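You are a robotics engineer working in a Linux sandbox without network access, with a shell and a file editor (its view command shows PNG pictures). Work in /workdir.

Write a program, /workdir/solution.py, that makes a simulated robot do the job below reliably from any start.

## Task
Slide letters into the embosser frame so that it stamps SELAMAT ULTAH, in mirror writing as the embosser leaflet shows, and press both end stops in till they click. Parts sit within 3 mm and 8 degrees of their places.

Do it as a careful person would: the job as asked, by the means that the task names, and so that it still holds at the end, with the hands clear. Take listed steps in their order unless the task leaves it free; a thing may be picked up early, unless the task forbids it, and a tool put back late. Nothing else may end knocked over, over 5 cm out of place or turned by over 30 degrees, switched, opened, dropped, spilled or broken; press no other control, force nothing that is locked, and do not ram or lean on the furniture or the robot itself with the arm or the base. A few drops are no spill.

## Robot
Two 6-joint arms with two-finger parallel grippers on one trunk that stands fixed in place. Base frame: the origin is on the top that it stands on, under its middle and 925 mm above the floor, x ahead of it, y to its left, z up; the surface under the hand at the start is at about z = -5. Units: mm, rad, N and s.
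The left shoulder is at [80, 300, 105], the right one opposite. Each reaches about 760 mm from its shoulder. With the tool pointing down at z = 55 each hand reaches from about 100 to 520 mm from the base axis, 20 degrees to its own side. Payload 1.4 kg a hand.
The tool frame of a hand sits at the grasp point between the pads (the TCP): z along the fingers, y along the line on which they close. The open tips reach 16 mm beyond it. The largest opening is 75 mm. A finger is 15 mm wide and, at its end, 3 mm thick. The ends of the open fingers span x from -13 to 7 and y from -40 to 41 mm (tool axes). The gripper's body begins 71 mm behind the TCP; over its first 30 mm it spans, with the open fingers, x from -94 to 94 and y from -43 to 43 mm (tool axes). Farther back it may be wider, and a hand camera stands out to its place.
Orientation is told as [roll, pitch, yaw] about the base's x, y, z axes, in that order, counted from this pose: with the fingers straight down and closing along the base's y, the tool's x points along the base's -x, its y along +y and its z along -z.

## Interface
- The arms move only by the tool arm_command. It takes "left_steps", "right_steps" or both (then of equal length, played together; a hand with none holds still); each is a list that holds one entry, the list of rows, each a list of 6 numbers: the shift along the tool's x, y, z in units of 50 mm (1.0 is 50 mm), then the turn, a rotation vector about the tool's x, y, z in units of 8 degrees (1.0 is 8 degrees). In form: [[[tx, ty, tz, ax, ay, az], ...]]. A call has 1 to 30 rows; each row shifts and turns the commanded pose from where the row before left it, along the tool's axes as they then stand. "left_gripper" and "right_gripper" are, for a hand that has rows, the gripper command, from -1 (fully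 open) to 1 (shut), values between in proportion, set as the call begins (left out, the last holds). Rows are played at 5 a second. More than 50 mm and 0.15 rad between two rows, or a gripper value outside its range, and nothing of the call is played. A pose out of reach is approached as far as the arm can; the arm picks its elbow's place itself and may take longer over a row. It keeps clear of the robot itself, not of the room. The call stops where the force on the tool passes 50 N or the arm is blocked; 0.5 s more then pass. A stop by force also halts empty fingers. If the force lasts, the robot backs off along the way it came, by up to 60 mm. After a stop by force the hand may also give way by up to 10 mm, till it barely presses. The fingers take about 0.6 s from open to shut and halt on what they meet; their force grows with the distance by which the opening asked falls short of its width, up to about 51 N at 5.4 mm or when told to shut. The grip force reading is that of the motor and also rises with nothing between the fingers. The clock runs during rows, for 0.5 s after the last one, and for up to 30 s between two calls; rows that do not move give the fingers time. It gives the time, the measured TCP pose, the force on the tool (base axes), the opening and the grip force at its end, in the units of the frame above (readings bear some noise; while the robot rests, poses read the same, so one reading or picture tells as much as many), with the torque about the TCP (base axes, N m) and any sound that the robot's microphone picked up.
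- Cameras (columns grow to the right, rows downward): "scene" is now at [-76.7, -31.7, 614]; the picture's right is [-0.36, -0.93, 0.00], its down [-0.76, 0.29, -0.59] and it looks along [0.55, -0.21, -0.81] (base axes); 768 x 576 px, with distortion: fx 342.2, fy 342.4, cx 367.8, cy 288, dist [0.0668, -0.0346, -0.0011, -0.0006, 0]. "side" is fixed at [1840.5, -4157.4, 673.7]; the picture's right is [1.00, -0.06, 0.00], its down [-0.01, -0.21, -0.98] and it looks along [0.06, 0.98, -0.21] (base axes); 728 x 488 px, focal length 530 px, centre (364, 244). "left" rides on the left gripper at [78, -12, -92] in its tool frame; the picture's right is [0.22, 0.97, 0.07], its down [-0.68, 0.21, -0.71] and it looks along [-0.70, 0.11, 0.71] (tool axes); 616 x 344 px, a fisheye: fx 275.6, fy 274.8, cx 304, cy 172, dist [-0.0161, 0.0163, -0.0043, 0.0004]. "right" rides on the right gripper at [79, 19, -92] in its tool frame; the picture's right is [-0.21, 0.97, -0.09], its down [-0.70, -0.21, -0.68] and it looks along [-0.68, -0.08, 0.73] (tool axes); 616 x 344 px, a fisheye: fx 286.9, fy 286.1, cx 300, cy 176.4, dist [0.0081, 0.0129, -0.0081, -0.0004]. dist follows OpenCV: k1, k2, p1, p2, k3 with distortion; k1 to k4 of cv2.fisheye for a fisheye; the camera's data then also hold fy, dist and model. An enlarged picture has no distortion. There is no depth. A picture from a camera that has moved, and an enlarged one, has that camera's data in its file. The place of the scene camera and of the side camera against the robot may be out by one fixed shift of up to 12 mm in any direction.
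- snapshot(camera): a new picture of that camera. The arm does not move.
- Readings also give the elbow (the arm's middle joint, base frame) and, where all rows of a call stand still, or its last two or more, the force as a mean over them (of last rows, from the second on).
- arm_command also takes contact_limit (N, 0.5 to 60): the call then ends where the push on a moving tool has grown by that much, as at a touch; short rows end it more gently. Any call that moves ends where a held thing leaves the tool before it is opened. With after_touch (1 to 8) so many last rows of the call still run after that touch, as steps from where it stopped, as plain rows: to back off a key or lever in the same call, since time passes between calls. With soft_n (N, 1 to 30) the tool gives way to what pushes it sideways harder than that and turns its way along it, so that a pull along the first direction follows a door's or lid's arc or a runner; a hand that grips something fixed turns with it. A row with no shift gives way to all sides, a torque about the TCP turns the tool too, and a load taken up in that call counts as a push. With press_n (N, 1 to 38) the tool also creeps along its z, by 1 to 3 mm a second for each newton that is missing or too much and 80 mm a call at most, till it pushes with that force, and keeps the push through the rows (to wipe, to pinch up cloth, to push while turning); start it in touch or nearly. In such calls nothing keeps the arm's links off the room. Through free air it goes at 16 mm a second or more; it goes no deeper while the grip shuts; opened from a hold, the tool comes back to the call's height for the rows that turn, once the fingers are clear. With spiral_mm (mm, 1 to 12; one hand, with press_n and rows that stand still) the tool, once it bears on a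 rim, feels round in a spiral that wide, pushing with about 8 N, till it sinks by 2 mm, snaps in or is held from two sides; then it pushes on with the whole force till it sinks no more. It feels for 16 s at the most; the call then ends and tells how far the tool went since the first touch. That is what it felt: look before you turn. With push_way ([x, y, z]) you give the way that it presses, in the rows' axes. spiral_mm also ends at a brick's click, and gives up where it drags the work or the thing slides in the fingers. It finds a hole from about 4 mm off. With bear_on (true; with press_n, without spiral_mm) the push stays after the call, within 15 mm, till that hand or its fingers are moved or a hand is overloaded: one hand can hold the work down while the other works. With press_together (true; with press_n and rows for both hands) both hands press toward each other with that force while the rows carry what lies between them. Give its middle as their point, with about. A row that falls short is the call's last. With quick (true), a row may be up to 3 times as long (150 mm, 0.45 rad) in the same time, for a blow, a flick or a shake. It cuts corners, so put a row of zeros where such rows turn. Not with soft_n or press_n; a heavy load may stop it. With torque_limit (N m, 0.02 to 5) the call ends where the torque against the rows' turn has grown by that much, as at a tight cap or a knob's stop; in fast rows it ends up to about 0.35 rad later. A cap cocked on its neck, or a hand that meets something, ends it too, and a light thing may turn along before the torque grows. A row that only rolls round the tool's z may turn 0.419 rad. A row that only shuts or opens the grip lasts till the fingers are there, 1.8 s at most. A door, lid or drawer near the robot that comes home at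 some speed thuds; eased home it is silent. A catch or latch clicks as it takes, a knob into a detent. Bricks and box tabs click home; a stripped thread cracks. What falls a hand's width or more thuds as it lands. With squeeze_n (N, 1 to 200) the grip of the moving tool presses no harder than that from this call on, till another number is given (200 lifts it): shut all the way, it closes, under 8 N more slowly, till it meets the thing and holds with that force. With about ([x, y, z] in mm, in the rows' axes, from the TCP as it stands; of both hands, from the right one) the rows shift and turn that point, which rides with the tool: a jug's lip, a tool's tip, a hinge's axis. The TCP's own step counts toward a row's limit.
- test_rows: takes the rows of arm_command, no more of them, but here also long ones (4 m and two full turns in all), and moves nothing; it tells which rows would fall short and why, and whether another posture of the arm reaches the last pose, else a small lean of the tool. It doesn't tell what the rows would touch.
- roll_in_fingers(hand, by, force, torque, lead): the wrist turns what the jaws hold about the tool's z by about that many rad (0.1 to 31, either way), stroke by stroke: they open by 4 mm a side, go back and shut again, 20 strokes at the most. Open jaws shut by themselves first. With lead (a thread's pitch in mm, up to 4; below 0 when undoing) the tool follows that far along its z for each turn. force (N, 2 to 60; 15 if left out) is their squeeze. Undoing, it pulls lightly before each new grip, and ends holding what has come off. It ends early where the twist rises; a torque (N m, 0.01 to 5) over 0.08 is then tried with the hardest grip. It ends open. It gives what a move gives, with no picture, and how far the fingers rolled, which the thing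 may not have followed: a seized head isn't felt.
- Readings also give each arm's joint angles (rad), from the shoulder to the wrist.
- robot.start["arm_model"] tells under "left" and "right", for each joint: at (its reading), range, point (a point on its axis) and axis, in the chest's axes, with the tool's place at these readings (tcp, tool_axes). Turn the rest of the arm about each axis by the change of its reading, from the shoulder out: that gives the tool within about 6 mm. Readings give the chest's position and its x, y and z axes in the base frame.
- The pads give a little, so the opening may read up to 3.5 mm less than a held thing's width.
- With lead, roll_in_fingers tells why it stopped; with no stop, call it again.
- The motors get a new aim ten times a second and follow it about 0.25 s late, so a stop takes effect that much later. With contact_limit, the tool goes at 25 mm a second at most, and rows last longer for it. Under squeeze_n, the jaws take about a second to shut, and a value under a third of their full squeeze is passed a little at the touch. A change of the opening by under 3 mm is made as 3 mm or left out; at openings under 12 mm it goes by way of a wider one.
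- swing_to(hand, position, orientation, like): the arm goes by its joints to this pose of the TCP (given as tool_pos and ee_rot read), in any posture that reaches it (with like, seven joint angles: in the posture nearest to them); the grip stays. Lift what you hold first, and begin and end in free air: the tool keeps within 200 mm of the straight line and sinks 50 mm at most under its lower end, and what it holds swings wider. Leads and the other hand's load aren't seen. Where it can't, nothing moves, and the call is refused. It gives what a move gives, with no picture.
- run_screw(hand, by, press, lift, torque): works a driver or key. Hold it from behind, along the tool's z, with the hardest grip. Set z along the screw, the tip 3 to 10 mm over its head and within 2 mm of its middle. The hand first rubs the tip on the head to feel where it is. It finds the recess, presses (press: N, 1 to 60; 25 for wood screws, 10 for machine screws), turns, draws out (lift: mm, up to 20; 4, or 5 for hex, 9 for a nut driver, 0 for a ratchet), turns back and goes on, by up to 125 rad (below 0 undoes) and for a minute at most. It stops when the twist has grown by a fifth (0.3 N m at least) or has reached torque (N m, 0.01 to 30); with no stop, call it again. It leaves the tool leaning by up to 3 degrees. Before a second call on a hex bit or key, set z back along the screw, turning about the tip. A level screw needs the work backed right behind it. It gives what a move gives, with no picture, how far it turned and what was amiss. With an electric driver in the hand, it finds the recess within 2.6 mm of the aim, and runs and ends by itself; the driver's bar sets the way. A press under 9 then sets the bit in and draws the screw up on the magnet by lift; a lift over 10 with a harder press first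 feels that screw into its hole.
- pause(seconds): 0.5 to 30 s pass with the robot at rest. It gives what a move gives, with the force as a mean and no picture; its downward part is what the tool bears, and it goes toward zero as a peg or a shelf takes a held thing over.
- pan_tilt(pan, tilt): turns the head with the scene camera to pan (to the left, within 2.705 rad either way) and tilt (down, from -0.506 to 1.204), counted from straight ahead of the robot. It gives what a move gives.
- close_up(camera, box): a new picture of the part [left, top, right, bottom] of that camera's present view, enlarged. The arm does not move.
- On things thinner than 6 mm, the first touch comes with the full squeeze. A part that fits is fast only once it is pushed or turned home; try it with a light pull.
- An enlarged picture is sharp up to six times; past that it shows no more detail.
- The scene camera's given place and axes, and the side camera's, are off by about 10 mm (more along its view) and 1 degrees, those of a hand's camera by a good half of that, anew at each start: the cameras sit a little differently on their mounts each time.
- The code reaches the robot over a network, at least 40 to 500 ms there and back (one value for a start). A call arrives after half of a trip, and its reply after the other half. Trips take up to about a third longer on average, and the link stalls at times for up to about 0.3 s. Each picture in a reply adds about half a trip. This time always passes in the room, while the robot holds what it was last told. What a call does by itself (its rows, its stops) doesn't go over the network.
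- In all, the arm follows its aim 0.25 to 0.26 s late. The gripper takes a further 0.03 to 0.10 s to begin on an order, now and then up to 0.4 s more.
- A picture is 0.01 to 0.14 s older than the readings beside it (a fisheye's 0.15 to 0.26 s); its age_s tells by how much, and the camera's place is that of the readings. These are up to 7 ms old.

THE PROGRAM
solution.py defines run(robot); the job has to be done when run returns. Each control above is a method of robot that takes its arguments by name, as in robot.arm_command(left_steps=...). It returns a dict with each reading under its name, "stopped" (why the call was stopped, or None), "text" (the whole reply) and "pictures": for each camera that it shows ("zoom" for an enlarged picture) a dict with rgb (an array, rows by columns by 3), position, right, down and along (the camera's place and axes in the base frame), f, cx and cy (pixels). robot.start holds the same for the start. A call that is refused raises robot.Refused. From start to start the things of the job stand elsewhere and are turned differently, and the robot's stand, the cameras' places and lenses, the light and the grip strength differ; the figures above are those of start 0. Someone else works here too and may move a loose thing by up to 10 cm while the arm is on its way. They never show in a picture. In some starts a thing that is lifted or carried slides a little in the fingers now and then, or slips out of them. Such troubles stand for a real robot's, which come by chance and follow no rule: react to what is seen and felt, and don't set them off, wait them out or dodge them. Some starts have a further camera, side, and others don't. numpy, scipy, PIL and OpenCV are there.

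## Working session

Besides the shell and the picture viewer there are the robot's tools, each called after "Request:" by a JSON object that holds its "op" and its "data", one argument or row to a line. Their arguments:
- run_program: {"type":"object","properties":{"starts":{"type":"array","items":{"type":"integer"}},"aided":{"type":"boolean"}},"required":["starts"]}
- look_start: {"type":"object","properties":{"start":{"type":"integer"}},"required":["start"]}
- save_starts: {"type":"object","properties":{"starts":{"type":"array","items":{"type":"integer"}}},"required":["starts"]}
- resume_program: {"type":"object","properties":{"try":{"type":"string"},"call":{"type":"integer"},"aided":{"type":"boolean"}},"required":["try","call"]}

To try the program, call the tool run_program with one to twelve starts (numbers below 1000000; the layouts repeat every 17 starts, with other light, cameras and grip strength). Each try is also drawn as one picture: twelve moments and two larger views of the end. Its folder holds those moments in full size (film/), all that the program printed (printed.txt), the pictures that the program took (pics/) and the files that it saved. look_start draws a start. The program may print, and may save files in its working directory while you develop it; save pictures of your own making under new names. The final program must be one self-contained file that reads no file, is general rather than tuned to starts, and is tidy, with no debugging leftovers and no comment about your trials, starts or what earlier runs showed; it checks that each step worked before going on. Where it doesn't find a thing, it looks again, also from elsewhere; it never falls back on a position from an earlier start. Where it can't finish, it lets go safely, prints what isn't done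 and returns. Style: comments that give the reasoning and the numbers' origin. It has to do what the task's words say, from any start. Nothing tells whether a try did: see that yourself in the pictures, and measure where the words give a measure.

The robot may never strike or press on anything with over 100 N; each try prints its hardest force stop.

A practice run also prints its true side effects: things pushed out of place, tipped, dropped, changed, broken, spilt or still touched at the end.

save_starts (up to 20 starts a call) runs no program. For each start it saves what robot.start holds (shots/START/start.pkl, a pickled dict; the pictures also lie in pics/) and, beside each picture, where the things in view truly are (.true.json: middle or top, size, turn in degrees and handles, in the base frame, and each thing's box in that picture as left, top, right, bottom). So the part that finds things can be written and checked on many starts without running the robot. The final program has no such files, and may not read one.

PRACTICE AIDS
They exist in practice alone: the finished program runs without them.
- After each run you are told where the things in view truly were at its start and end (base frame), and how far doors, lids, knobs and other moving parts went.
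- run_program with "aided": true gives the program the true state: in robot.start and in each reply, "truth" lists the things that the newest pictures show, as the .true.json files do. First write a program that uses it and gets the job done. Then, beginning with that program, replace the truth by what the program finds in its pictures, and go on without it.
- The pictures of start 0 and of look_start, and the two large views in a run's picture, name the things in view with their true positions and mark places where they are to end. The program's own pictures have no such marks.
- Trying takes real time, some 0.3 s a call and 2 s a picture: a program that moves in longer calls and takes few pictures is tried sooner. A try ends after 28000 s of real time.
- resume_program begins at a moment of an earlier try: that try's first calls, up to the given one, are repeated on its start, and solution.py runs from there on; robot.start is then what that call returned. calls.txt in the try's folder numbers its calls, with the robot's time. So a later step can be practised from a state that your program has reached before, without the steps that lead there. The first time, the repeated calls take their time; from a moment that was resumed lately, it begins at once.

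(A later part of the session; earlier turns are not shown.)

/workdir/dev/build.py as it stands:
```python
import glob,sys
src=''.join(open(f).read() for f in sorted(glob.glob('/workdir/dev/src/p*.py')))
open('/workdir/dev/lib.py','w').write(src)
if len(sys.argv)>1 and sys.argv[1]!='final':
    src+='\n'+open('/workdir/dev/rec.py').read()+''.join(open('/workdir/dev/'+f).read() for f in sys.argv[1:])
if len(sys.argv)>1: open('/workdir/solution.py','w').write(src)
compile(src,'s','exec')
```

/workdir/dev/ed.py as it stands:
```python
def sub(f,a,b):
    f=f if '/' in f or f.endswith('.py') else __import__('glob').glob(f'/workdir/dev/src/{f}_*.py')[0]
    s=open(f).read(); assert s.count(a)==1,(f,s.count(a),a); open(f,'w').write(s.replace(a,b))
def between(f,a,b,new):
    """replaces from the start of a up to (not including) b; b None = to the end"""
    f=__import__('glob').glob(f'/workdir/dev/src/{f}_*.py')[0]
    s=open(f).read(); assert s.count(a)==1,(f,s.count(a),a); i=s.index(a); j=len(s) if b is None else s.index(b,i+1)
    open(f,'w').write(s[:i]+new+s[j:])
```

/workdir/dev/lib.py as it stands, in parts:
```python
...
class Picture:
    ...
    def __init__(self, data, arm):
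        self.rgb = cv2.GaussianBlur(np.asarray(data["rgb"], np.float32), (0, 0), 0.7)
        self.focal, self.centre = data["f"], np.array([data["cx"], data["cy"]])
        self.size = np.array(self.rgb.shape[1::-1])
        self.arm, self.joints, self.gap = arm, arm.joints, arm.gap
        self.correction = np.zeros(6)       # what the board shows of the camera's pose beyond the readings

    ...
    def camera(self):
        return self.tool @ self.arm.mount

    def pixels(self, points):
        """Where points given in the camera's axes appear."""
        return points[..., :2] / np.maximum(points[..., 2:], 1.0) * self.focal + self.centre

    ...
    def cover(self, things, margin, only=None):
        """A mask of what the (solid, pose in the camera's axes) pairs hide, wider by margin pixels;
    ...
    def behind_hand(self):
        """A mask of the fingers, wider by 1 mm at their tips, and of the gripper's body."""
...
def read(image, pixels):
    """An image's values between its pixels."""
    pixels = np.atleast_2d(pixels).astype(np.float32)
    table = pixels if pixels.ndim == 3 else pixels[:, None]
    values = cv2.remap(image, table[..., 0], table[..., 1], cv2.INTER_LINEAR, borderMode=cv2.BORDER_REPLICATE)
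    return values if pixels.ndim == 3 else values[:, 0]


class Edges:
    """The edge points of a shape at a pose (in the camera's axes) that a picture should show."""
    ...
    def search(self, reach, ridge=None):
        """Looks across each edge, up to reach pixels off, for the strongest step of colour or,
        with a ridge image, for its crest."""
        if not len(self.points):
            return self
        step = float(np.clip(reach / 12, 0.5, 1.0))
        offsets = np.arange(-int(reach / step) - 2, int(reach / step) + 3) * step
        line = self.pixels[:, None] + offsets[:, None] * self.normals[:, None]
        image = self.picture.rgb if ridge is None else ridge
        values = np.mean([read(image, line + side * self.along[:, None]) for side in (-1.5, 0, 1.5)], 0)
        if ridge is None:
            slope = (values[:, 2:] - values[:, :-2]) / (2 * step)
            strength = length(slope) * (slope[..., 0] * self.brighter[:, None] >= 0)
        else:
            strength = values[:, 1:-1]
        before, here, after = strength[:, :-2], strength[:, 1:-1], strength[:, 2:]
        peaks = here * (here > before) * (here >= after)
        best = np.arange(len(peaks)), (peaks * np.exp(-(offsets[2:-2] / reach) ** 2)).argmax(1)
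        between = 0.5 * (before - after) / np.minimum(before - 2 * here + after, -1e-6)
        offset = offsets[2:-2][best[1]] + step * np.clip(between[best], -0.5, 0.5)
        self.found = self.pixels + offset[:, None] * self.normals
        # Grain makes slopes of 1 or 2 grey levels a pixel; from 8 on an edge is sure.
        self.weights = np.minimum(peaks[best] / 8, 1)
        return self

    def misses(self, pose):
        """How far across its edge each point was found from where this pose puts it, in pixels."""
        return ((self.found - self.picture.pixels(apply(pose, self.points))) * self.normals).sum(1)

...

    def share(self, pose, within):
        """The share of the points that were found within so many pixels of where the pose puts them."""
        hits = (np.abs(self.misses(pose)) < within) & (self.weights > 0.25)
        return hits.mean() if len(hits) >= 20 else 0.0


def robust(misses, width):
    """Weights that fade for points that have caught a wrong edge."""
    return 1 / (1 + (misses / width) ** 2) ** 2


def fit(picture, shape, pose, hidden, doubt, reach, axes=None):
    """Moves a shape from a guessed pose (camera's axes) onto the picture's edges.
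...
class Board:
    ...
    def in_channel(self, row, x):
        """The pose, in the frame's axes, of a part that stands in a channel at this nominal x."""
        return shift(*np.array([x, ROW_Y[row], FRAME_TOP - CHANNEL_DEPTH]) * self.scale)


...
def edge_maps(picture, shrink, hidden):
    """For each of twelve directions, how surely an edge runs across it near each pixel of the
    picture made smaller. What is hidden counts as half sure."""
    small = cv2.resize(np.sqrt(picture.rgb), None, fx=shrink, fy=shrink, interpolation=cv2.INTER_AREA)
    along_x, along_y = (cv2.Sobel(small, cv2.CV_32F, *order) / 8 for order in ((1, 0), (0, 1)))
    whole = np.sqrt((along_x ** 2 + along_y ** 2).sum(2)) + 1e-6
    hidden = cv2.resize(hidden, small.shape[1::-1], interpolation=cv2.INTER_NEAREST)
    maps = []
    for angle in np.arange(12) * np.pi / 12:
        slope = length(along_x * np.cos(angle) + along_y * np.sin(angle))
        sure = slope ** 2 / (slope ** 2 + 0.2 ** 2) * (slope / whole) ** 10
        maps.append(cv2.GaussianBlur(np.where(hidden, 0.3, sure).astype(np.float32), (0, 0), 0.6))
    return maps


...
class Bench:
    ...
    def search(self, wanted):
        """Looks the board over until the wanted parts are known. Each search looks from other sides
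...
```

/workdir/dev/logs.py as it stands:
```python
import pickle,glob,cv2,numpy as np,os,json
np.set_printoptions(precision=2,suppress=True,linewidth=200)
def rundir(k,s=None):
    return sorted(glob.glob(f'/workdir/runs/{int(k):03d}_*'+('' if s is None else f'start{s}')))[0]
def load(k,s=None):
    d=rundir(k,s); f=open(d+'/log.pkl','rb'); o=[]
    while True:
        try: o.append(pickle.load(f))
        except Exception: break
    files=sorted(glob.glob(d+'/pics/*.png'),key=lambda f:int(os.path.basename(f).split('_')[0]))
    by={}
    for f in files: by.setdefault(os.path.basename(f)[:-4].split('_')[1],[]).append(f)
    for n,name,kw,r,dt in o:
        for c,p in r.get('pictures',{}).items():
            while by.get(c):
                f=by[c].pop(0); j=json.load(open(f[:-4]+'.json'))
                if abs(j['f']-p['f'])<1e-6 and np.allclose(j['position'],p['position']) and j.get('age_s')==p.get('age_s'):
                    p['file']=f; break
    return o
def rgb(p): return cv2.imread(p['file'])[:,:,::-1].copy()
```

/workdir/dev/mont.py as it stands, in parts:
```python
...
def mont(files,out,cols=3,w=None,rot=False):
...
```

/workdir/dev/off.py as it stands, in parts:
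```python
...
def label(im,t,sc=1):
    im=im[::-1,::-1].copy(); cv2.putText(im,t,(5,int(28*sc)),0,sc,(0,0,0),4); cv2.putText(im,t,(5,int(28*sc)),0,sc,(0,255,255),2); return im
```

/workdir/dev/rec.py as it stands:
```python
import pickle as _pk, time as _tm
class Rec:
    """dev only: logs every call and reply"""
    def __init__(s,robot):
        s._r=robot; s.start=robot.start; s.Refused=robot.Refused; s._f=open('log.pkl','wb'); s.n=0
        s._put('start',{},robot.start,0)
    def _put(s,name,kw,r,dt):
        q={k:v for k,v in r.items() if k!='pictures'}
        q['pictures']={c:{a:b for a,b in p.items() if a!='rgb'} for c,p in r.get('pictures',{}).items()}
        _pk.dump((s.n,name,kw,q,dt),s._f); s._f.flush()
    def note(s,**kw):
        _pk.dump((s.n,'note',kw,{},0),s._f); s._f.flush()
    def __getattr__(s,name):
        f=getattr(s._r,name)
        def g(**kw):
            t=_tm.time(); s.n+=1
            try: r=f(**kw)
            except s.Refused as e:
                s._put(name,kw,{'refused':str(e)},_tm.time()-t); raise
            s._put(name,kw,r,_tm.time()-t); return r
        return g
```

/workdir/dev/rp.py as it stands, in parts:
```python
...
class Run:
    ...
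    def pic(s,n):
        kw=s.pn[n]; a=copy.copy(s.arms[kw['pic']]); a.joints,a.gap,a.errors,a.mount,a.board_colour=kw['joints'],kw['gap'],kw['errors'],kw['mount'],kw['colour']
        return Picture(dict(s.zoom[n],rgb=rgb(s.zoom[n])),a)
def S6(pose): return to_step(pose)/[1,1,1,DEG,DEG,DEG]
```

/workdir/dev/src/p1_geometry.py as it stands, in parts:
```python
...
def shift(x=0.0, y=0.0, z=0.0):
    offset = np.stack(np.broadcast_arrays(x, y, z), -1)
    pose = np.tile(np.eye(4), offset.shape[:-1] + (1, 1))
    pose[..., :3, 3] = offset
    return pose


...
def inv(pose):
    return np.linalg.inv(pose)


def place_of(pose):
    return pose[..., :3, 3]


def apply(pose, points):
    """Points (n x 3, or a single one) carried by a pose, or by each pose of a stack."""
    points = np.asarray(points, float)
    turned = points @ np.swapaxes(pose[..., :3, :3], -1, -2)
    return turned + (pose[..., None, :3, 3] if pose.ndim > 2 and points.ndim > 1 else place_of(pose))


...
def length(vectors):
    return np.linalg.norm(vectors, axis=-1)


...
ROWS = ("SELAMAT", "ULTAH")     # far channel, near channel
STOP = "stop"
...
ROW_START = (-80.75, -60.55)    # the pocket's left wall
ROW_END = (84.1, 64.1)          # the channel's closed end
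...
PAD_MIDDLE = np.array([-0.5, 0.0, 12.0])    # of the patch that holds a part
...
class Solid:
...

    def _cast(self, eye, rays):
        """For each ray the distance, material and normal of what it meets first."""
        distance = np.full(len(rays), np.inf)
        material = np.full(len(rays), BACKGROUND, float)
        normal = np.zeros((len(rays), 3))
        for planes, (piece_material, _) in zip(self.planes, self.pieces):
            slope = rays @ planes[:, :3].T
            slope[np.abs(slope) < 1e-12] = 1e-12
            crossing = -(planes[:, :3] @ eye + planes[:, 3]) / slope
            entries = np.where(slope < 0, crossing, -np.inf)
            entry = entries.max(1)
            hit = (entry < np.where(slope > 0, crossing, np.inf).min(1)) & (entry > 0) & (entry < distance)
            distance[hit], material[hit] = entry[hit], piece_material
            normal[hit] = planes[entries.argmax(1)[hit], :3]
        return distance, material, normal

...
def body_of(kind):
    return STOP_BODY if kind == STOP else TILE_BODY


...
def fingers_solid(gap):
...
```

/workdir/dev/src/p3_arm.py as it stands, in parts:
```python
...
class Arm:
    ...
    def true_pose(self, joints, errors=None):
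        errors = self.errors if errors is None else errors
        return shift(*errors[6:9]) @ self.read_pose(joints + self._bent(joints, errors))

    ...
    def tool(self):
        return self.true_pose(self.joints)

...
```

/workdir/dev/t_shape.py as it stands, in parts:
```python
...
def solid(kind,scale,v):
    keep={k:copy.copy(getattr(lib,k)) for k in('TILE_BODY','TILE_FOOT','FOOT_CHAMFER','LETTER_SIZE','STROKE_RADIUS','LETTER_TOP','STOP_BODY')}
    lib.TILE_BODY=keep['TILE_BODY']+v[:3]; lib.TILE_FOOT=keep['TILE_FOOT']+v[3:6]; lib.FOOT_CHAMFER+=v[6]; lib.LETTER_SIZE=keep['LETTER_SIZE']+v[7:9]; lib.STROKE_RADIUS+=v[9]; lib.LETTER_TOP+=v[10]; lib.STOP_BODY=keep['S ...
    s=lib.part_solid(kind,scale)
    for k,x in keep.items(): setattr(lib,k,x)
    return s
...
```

View /workdir/view/a.png

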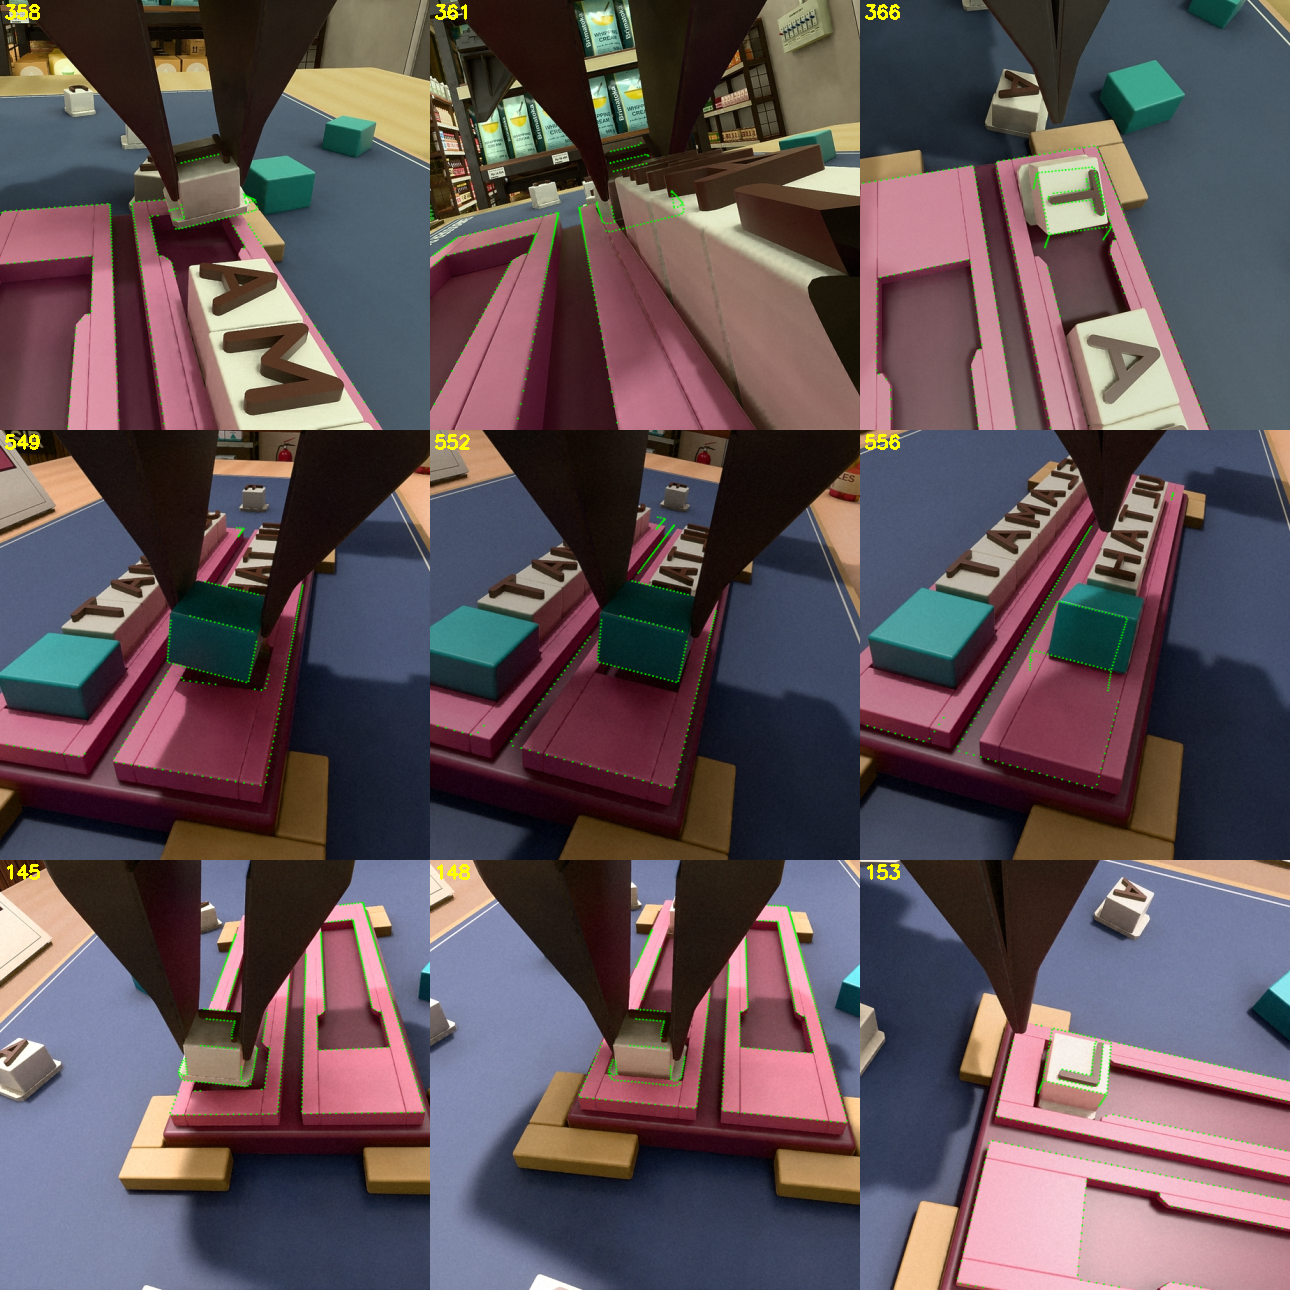

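```bash
cd /workdir/dev; cat > t_hand.py <<'E'
from rp import *; from mont import mont
import re
def sights(run,st):
    """(R, n, what, kind, grip at closing, index since pick)"""
    R=Run(run,st); out=[]; G=None
    for l in open(rundir(run,st)+'/dev.txt'):
        m=re.match(r'\[(\d+)\] +(pick|held|part) (\w+)',l)
        if not m: continue
        n=int(m[1])
        if m[2]=='pick':
            kind=m[3]; k=[k for k in R.ids if k['fit']<=n and k['kind']==kind][-1]
            n0=next(q for q,name,kw,r,_ in R.L if q>n and any('gripper' in x for x in kw))
            j=[kw['joints'] for q,kw in R.notes if 'move' in kw and q<n0][-1]; G=inv(k['pose'])@R.pic(k['fit']).arm.true_pose(j); i=0
            H=inv(G); H[1,3]-=apply(H,[0,0,12])[1]; G=inv(H)
        else: out.append((n,m[2],kind,G,i)); i+=1
    return R,out
if __name__=='__main__':
    ims=[]
    for st,ns in (0,(356,358)),(23,(511,513,541)),(4,(145,)):
        R,S=sights(13,st)
        for n,w,kind,G,i in S:
            if n not in ns: continue
            p=R.pic(n); tool=inv(p.arm.mount); sol=R.board.solids[kind]; h=p.behind_hand()
            pose,sh=fit(p,sol,tool@inv(G),h,[1.5,.5,1.5,.015,.02,.015],2.5,tool@shift(*PAD_MIDDLE)); print(n,sh,S6(G@p.arm.mount@pose),p.gap)
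            c=p.pixels(apply(pose,[0,0,10])).astype(int); k=3
            im=cv2.resize(np.ascontiguousarray((p.rgb[...,::-1]+h[...,None]*[30,0,0]).clip(0,255).astype(np.uint8)[c[1]-85:c[1]+85,c[0]-85:c[0]+85]),None,fx=k,fy=k,interpolation=cv2.INTER_CUBIC)
            e=Edges(p,sol,pose,h).search(1.8)
            for u,ok in zip(e.pixels,(np.abs(e.misses(pose))<1.1)&(e.weights>.25)): cv2.circle(im,tuple((((u-c+85+.5)*k-.5)*16).astype(int)),20,(0,255,0) if ok else (0,0,255),-1,cv2.LINE_AA,4)
            ims.append(label(im,str(n)))
    mont(ims,'../view/a.png',3)
E
python t_hand.py
```

```text
356 0.6936936936936937 [-1.7  -0.02  1.03  0.22  1.85 -0.06] 19.5
358 0.7727272727272727 [-1.5   0.03  1.14  0.32  1.61  0.07] 19.5
511 0.39090909090909093 [-0.12  0.36  1.1   0.24  0.08 -0.07] 18.2
513 0.5405405405405406 [ 0.14  0.15  1.33  0.16 -0.09  0.09] 18.2
541 0.7875 [ 0.12  0.67 -1.3   0.59 -0.47  0.15] 25.5
145 0.8762886597938144 [-0.97  0.2   0.58  0.04  1.4  -0.46] 18.2
```

View /workdir/view/a.png

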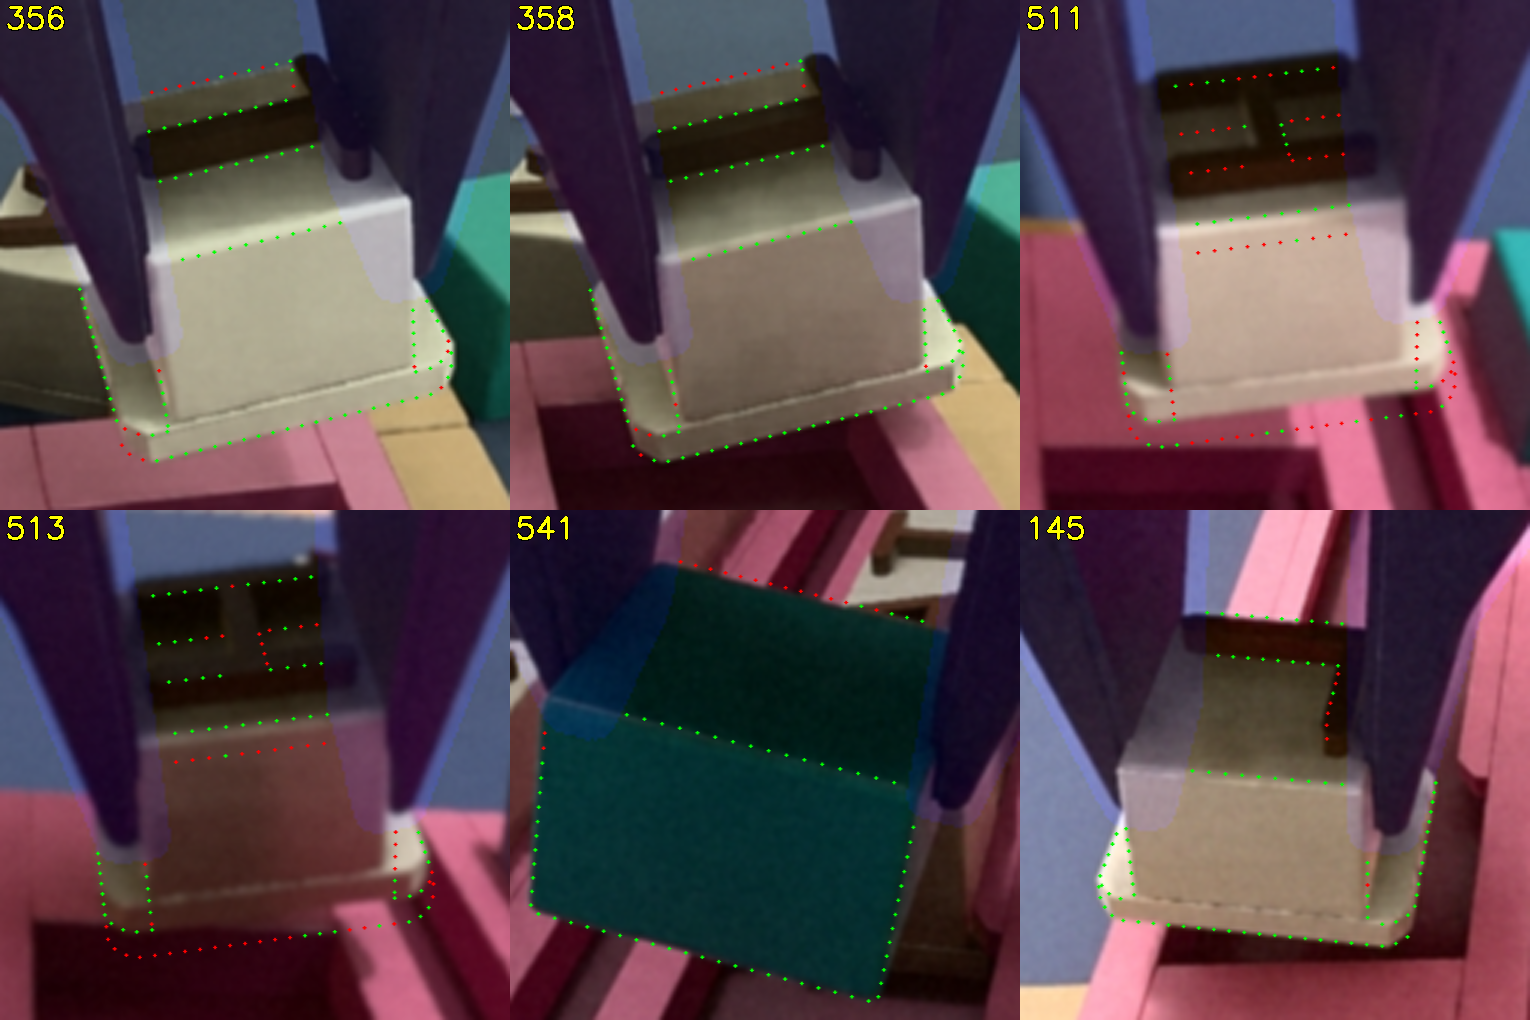

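```bash
cd /workdir/dev; cp -r src old/src_013; python - <<'E'
from ed import *
sub('p1','''    def _cast(self, eye, rays):''','''    def among(self, things):
        """The same solid, partly hidden by the (solid, pose in this one's axes) pairs."""
        whole = copy.copy(self)
        whole.pieces = self.pieces + [piece for solid, _ in things for piece in solid.pieces]
        whole.planes = self.planes + [planes @ inv(pose) for solid, pose in things for planes in solid.planes]
        return whole

    def _cast(self, eye, rays):''')
sub('p2','''        self.focal, self.centre = data["f"]''','''        # On a root scale, which keeps the contrast of mid-grey, edges in the hand's shadow count too.
        self.root = 2 * np.sqrt(128 * (self.rgb + 8))
        self.focal, self.centre = data["f"]''')
sub('p2','image = self.picture.rgb if ridge is None else ridge','image = self.picture.root if ridge is None else ridge')
between('p2','    def share(self, pose, within):','\n\ndef robust','''    def share(self, pose, within):
        """The share of the points that were found within so many pixels of where the pose puts
        them. A step of 16 grey levels counts half; grain and thin seams hardly count."""
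        if len(self.points) < 20:
            return 0.0
        step = length(np.subtract(*(read(self.picture.root, self.found + side * self.normals) for side in (3, -3))))
        return np.mean((np.abs(self.misses(pose)) < within) * (self.weights > 0.25) * step ** 2 / (step ** 2 + 16 ** 2))
''')
sub('p5','cv2.resize(np.sqrt(picture.rgb), None','cv2.resize(picture.root, None')
sub('p5','(slope ** 2 + 0.2 ** 2)','(slope ** 2 + 4.3 ** 2)')
E
python build.py; cat > t_fr.py <<'E'
from t_hand import *; import sys,time
for arg in sys.argv[1:]:
    run,st=map(int,arg.split(':')); R,S=sights(run,st); B=R.board
    order=[(k,r,i) for r,w in enumerate(ROWS) for i,k in enumerate((*w,STOP))]; idx=-1; seated=[]; rows=[]; HH=[]; lastw='part'
    for n,w,kind,G,i in S:
        if w=='held' and lastw=='part':
            if idx>=0: seated.append((order[idx][0],home))
            idx+=1; k,r,j=order[idx]; assert k==kind
            pocket=B.in_channel(r,ROW_START[r]+11.7); home=pocket if k==STOP else B.in_channel(r,ROW_END[r]-20*(j+.5)); np_=0
        lastw=w
        p=R.pic(n); view=inv(p.camera); tool=inv(p.arm.mount); sol=B.solids[kind]
        if w=='held':
            sh=sol.among([(fingers_solid(body_of(kind)[1]*B.scale[1]+1.2),G)]); pads=tool@shift(*PAD_MIDDLE)
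            T=[fit(p,sh,tool@shift(d*.8,0,d*.6)@inv(G),None,[2,.5,2,.015,.06,.015],2.,pads) for d in(0,-2.5,2.5,-5,5)]
            pose,s=max(T,key=lambda t:t[1]); at=p.camera@pose
            sec=max([t[1] for t in T if length(place_of(t[0])-place_of(pose))>1.5],default=0)
            if i<2: HH.append(np.r_[n,s,sec,S6(G@p.arm.mount@pose)])
        else: at=B.frame@(pocket if np_==0 else home); np_+=1
        hidden=p.behind_hand()|p.cover([(sol,view@at)]+[(B.solids[k],view@B.frame@q) for k,q in seated],p.focal/50)
        T=[fit(p,B.outline,view@B.frame@shift(x,y),hidden,[3,3,2,.006,.006,.008],3.) for x,y in itertools.product((0,-4.5,4.5),repeat=2)]
        f,s=max(T,key=lambda t:t[1]); sec=max([t[1] for t in T if length(place_of(t[0]@pocket)-place_of(f@pocket))>1.5],default=0)
        rows.append(np.r_[n,s,sec,S6(inv(B.frame@pocket)@p.camera@f@pocket)])
    for name,A in('frame',np.array(rows)),('held',np.array(HH)):
        print(arg,name,len(A),'score',np.percentile(A[:,1],[0,10,50]),'margin',np.percentile(A[:,1]-A[:,2],[0,10,50]),'mean',A[:,3:].mean(0).round(1),'sd',A[:,3:].std(0).round(1))
        z=np.abs(A[:,3:]-np.median(A[:,3:],0))/([4,4,3,1,1,1.5] if name=='frame' else [2.5,1,2.5,1.5,3,1.5])
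        for a in A[(z.max(1)>1)|(A[:,1]-A[:,2]<0.02)][:6]: print('    ',a.round(2))
E
python t_fr.py 13:0 13:4 > /tmp/a & python t_fr.py 13:23 13:13; wait; cat /tmp/a
```

```text
13:23 frame 75 score [0.7  0.78 0.93] margin [0.01 0.04 0.11] mean [-0.6 -0.6  1.4 -0.2  0.2  0.3] sd [1.6 0.8 0.8 0.2 0.4 0.2]
     [371.     0.97   0.82   1.6   -0.14   1.22  -0.57  -0.72   0.38]
     [458.     0.7    0.69  -1.56  -0.67   1.74   0.02   0.24   0.18]
     [511.     0.8    0.79  -2.01  -0.34   2.07   0.     0.27   0.08]
     [516.     0.97   0.96  -3.3   -1.27   2.11  -0.23   0.56   0.05]
     [552.     0.73   0.69   0.38  -5.7    0.37  -0.41  -0.18   0.27]
13:23 held 28 score [0.54 0.56 0.6 ] margin [0.06 0.14 0.22] mean [-0.2  0.2  0.1  0.1  0.8 -0.3] sd [1.  0.3 0.9 0.6 1.4 0.4]
     [511.     0.57   0.38  -3.35   0.38   0.03   0.09  -2.56  -0.36]
     [513.     0.57   0.41  -2.59   0.26   0.68   0.03  -2.64   0.06]
13:13 frame 76 score [0.89 0.95 0.98] margin [0.   0.06 0.14] mean [ 0.6 -0.5  0.5 -0.3 -0.  -0.2] sd [2.  0.8 0.7 0.2 0.3 0.3]
     [520.     0.97   0.96  -0.5   -0.72   1.69  -0.07   0.33   0.19]
     [523.     0.99   0.98  -1.79  -1.31   0.16  -0.07   0.3    0.04]
     [526.     0.91   0.91  -0.82  -0.45   2.17  -0.08   0.2    0.04]
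     [529.     0.98   0.98   4.54  -1.13   0.51  -0.02   0.34  -0.06]
     [539.     0.98   0.86  -3.58  -1.43   1.39  -0.23   0.42   0.05]
13:13 held 28 score [0.66 0.69 0.72] margin [0.03 0.28 0.32] mean [ 0.   0.   0.8 -0.2  0.  -0.2] sd [1.3 0.2 0.7 0.4 2.  0.3]
     [120.     0.72   0.42   1.04  -0.08   1.48  -0.41  -2.76   0.13]
     [221.     0.72   0.44   1.69  -0.06   0.69  -0.19  -2.33  -0.16]
     [248.     0.7    0.36   1.39  -0.13   0.78  -0.26  -2.18   0.12]
     [428.     0.77   0.39   0.83   0.01   0.64   0.06  -2.47  -0.1 ]
     [430.     0.75   0.41   1.27  -0.07   1.    -0.08  -2.57   0.12]
     [494.     0.71   0.4    0.8   -0.09   1.19   0.29  -2.17  -0.44]
13:0 frame 36 score [0.88 0.95 0.98] margin [0.06 0.09 0.19] mean [ 1.4 -0.5  0.2 -0.3 -0.  -0.1] sd [1.3 0.8 0.7 0.1 0.3 0.2]
13:0 held 14 score [0.58 0.59 0.64] margin [0.15 0.19 0.27] mean [-1.2  0.   0.9  0.2  0.6  0.1] sd [1.  0.2 0.9 0.5 2.1 0.3]
     [208.     0.62   0.37   0.68   0.04   0.77   0.35  -4.61  -0.06]
     [358.     0.7    0.37  -1.52   0.04   0.36  -0.35  -2.14   0.62]
13:4 frame 14 score [0.88 0.93 0.95] margin [0.08 0.09 0.12] mean [ 1.4 -0.3  0.1 -0.3 -0.2 -0.3] sd [0.7 0.9 0.4 0.3 0.1 0.2]
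13:4 held 6 score [0.69 0.7  0.74] margin [0.31 0.31 0.34] mean [-0.3  0.2  0.5  0.2  1.3 -0.3] sd [0.6 0.5 0.7 0.3 1.8 0.2]
     [87.    0.69  0.34  0.65 -0.16  1.45  0.3  -1.72 -0.19]
```

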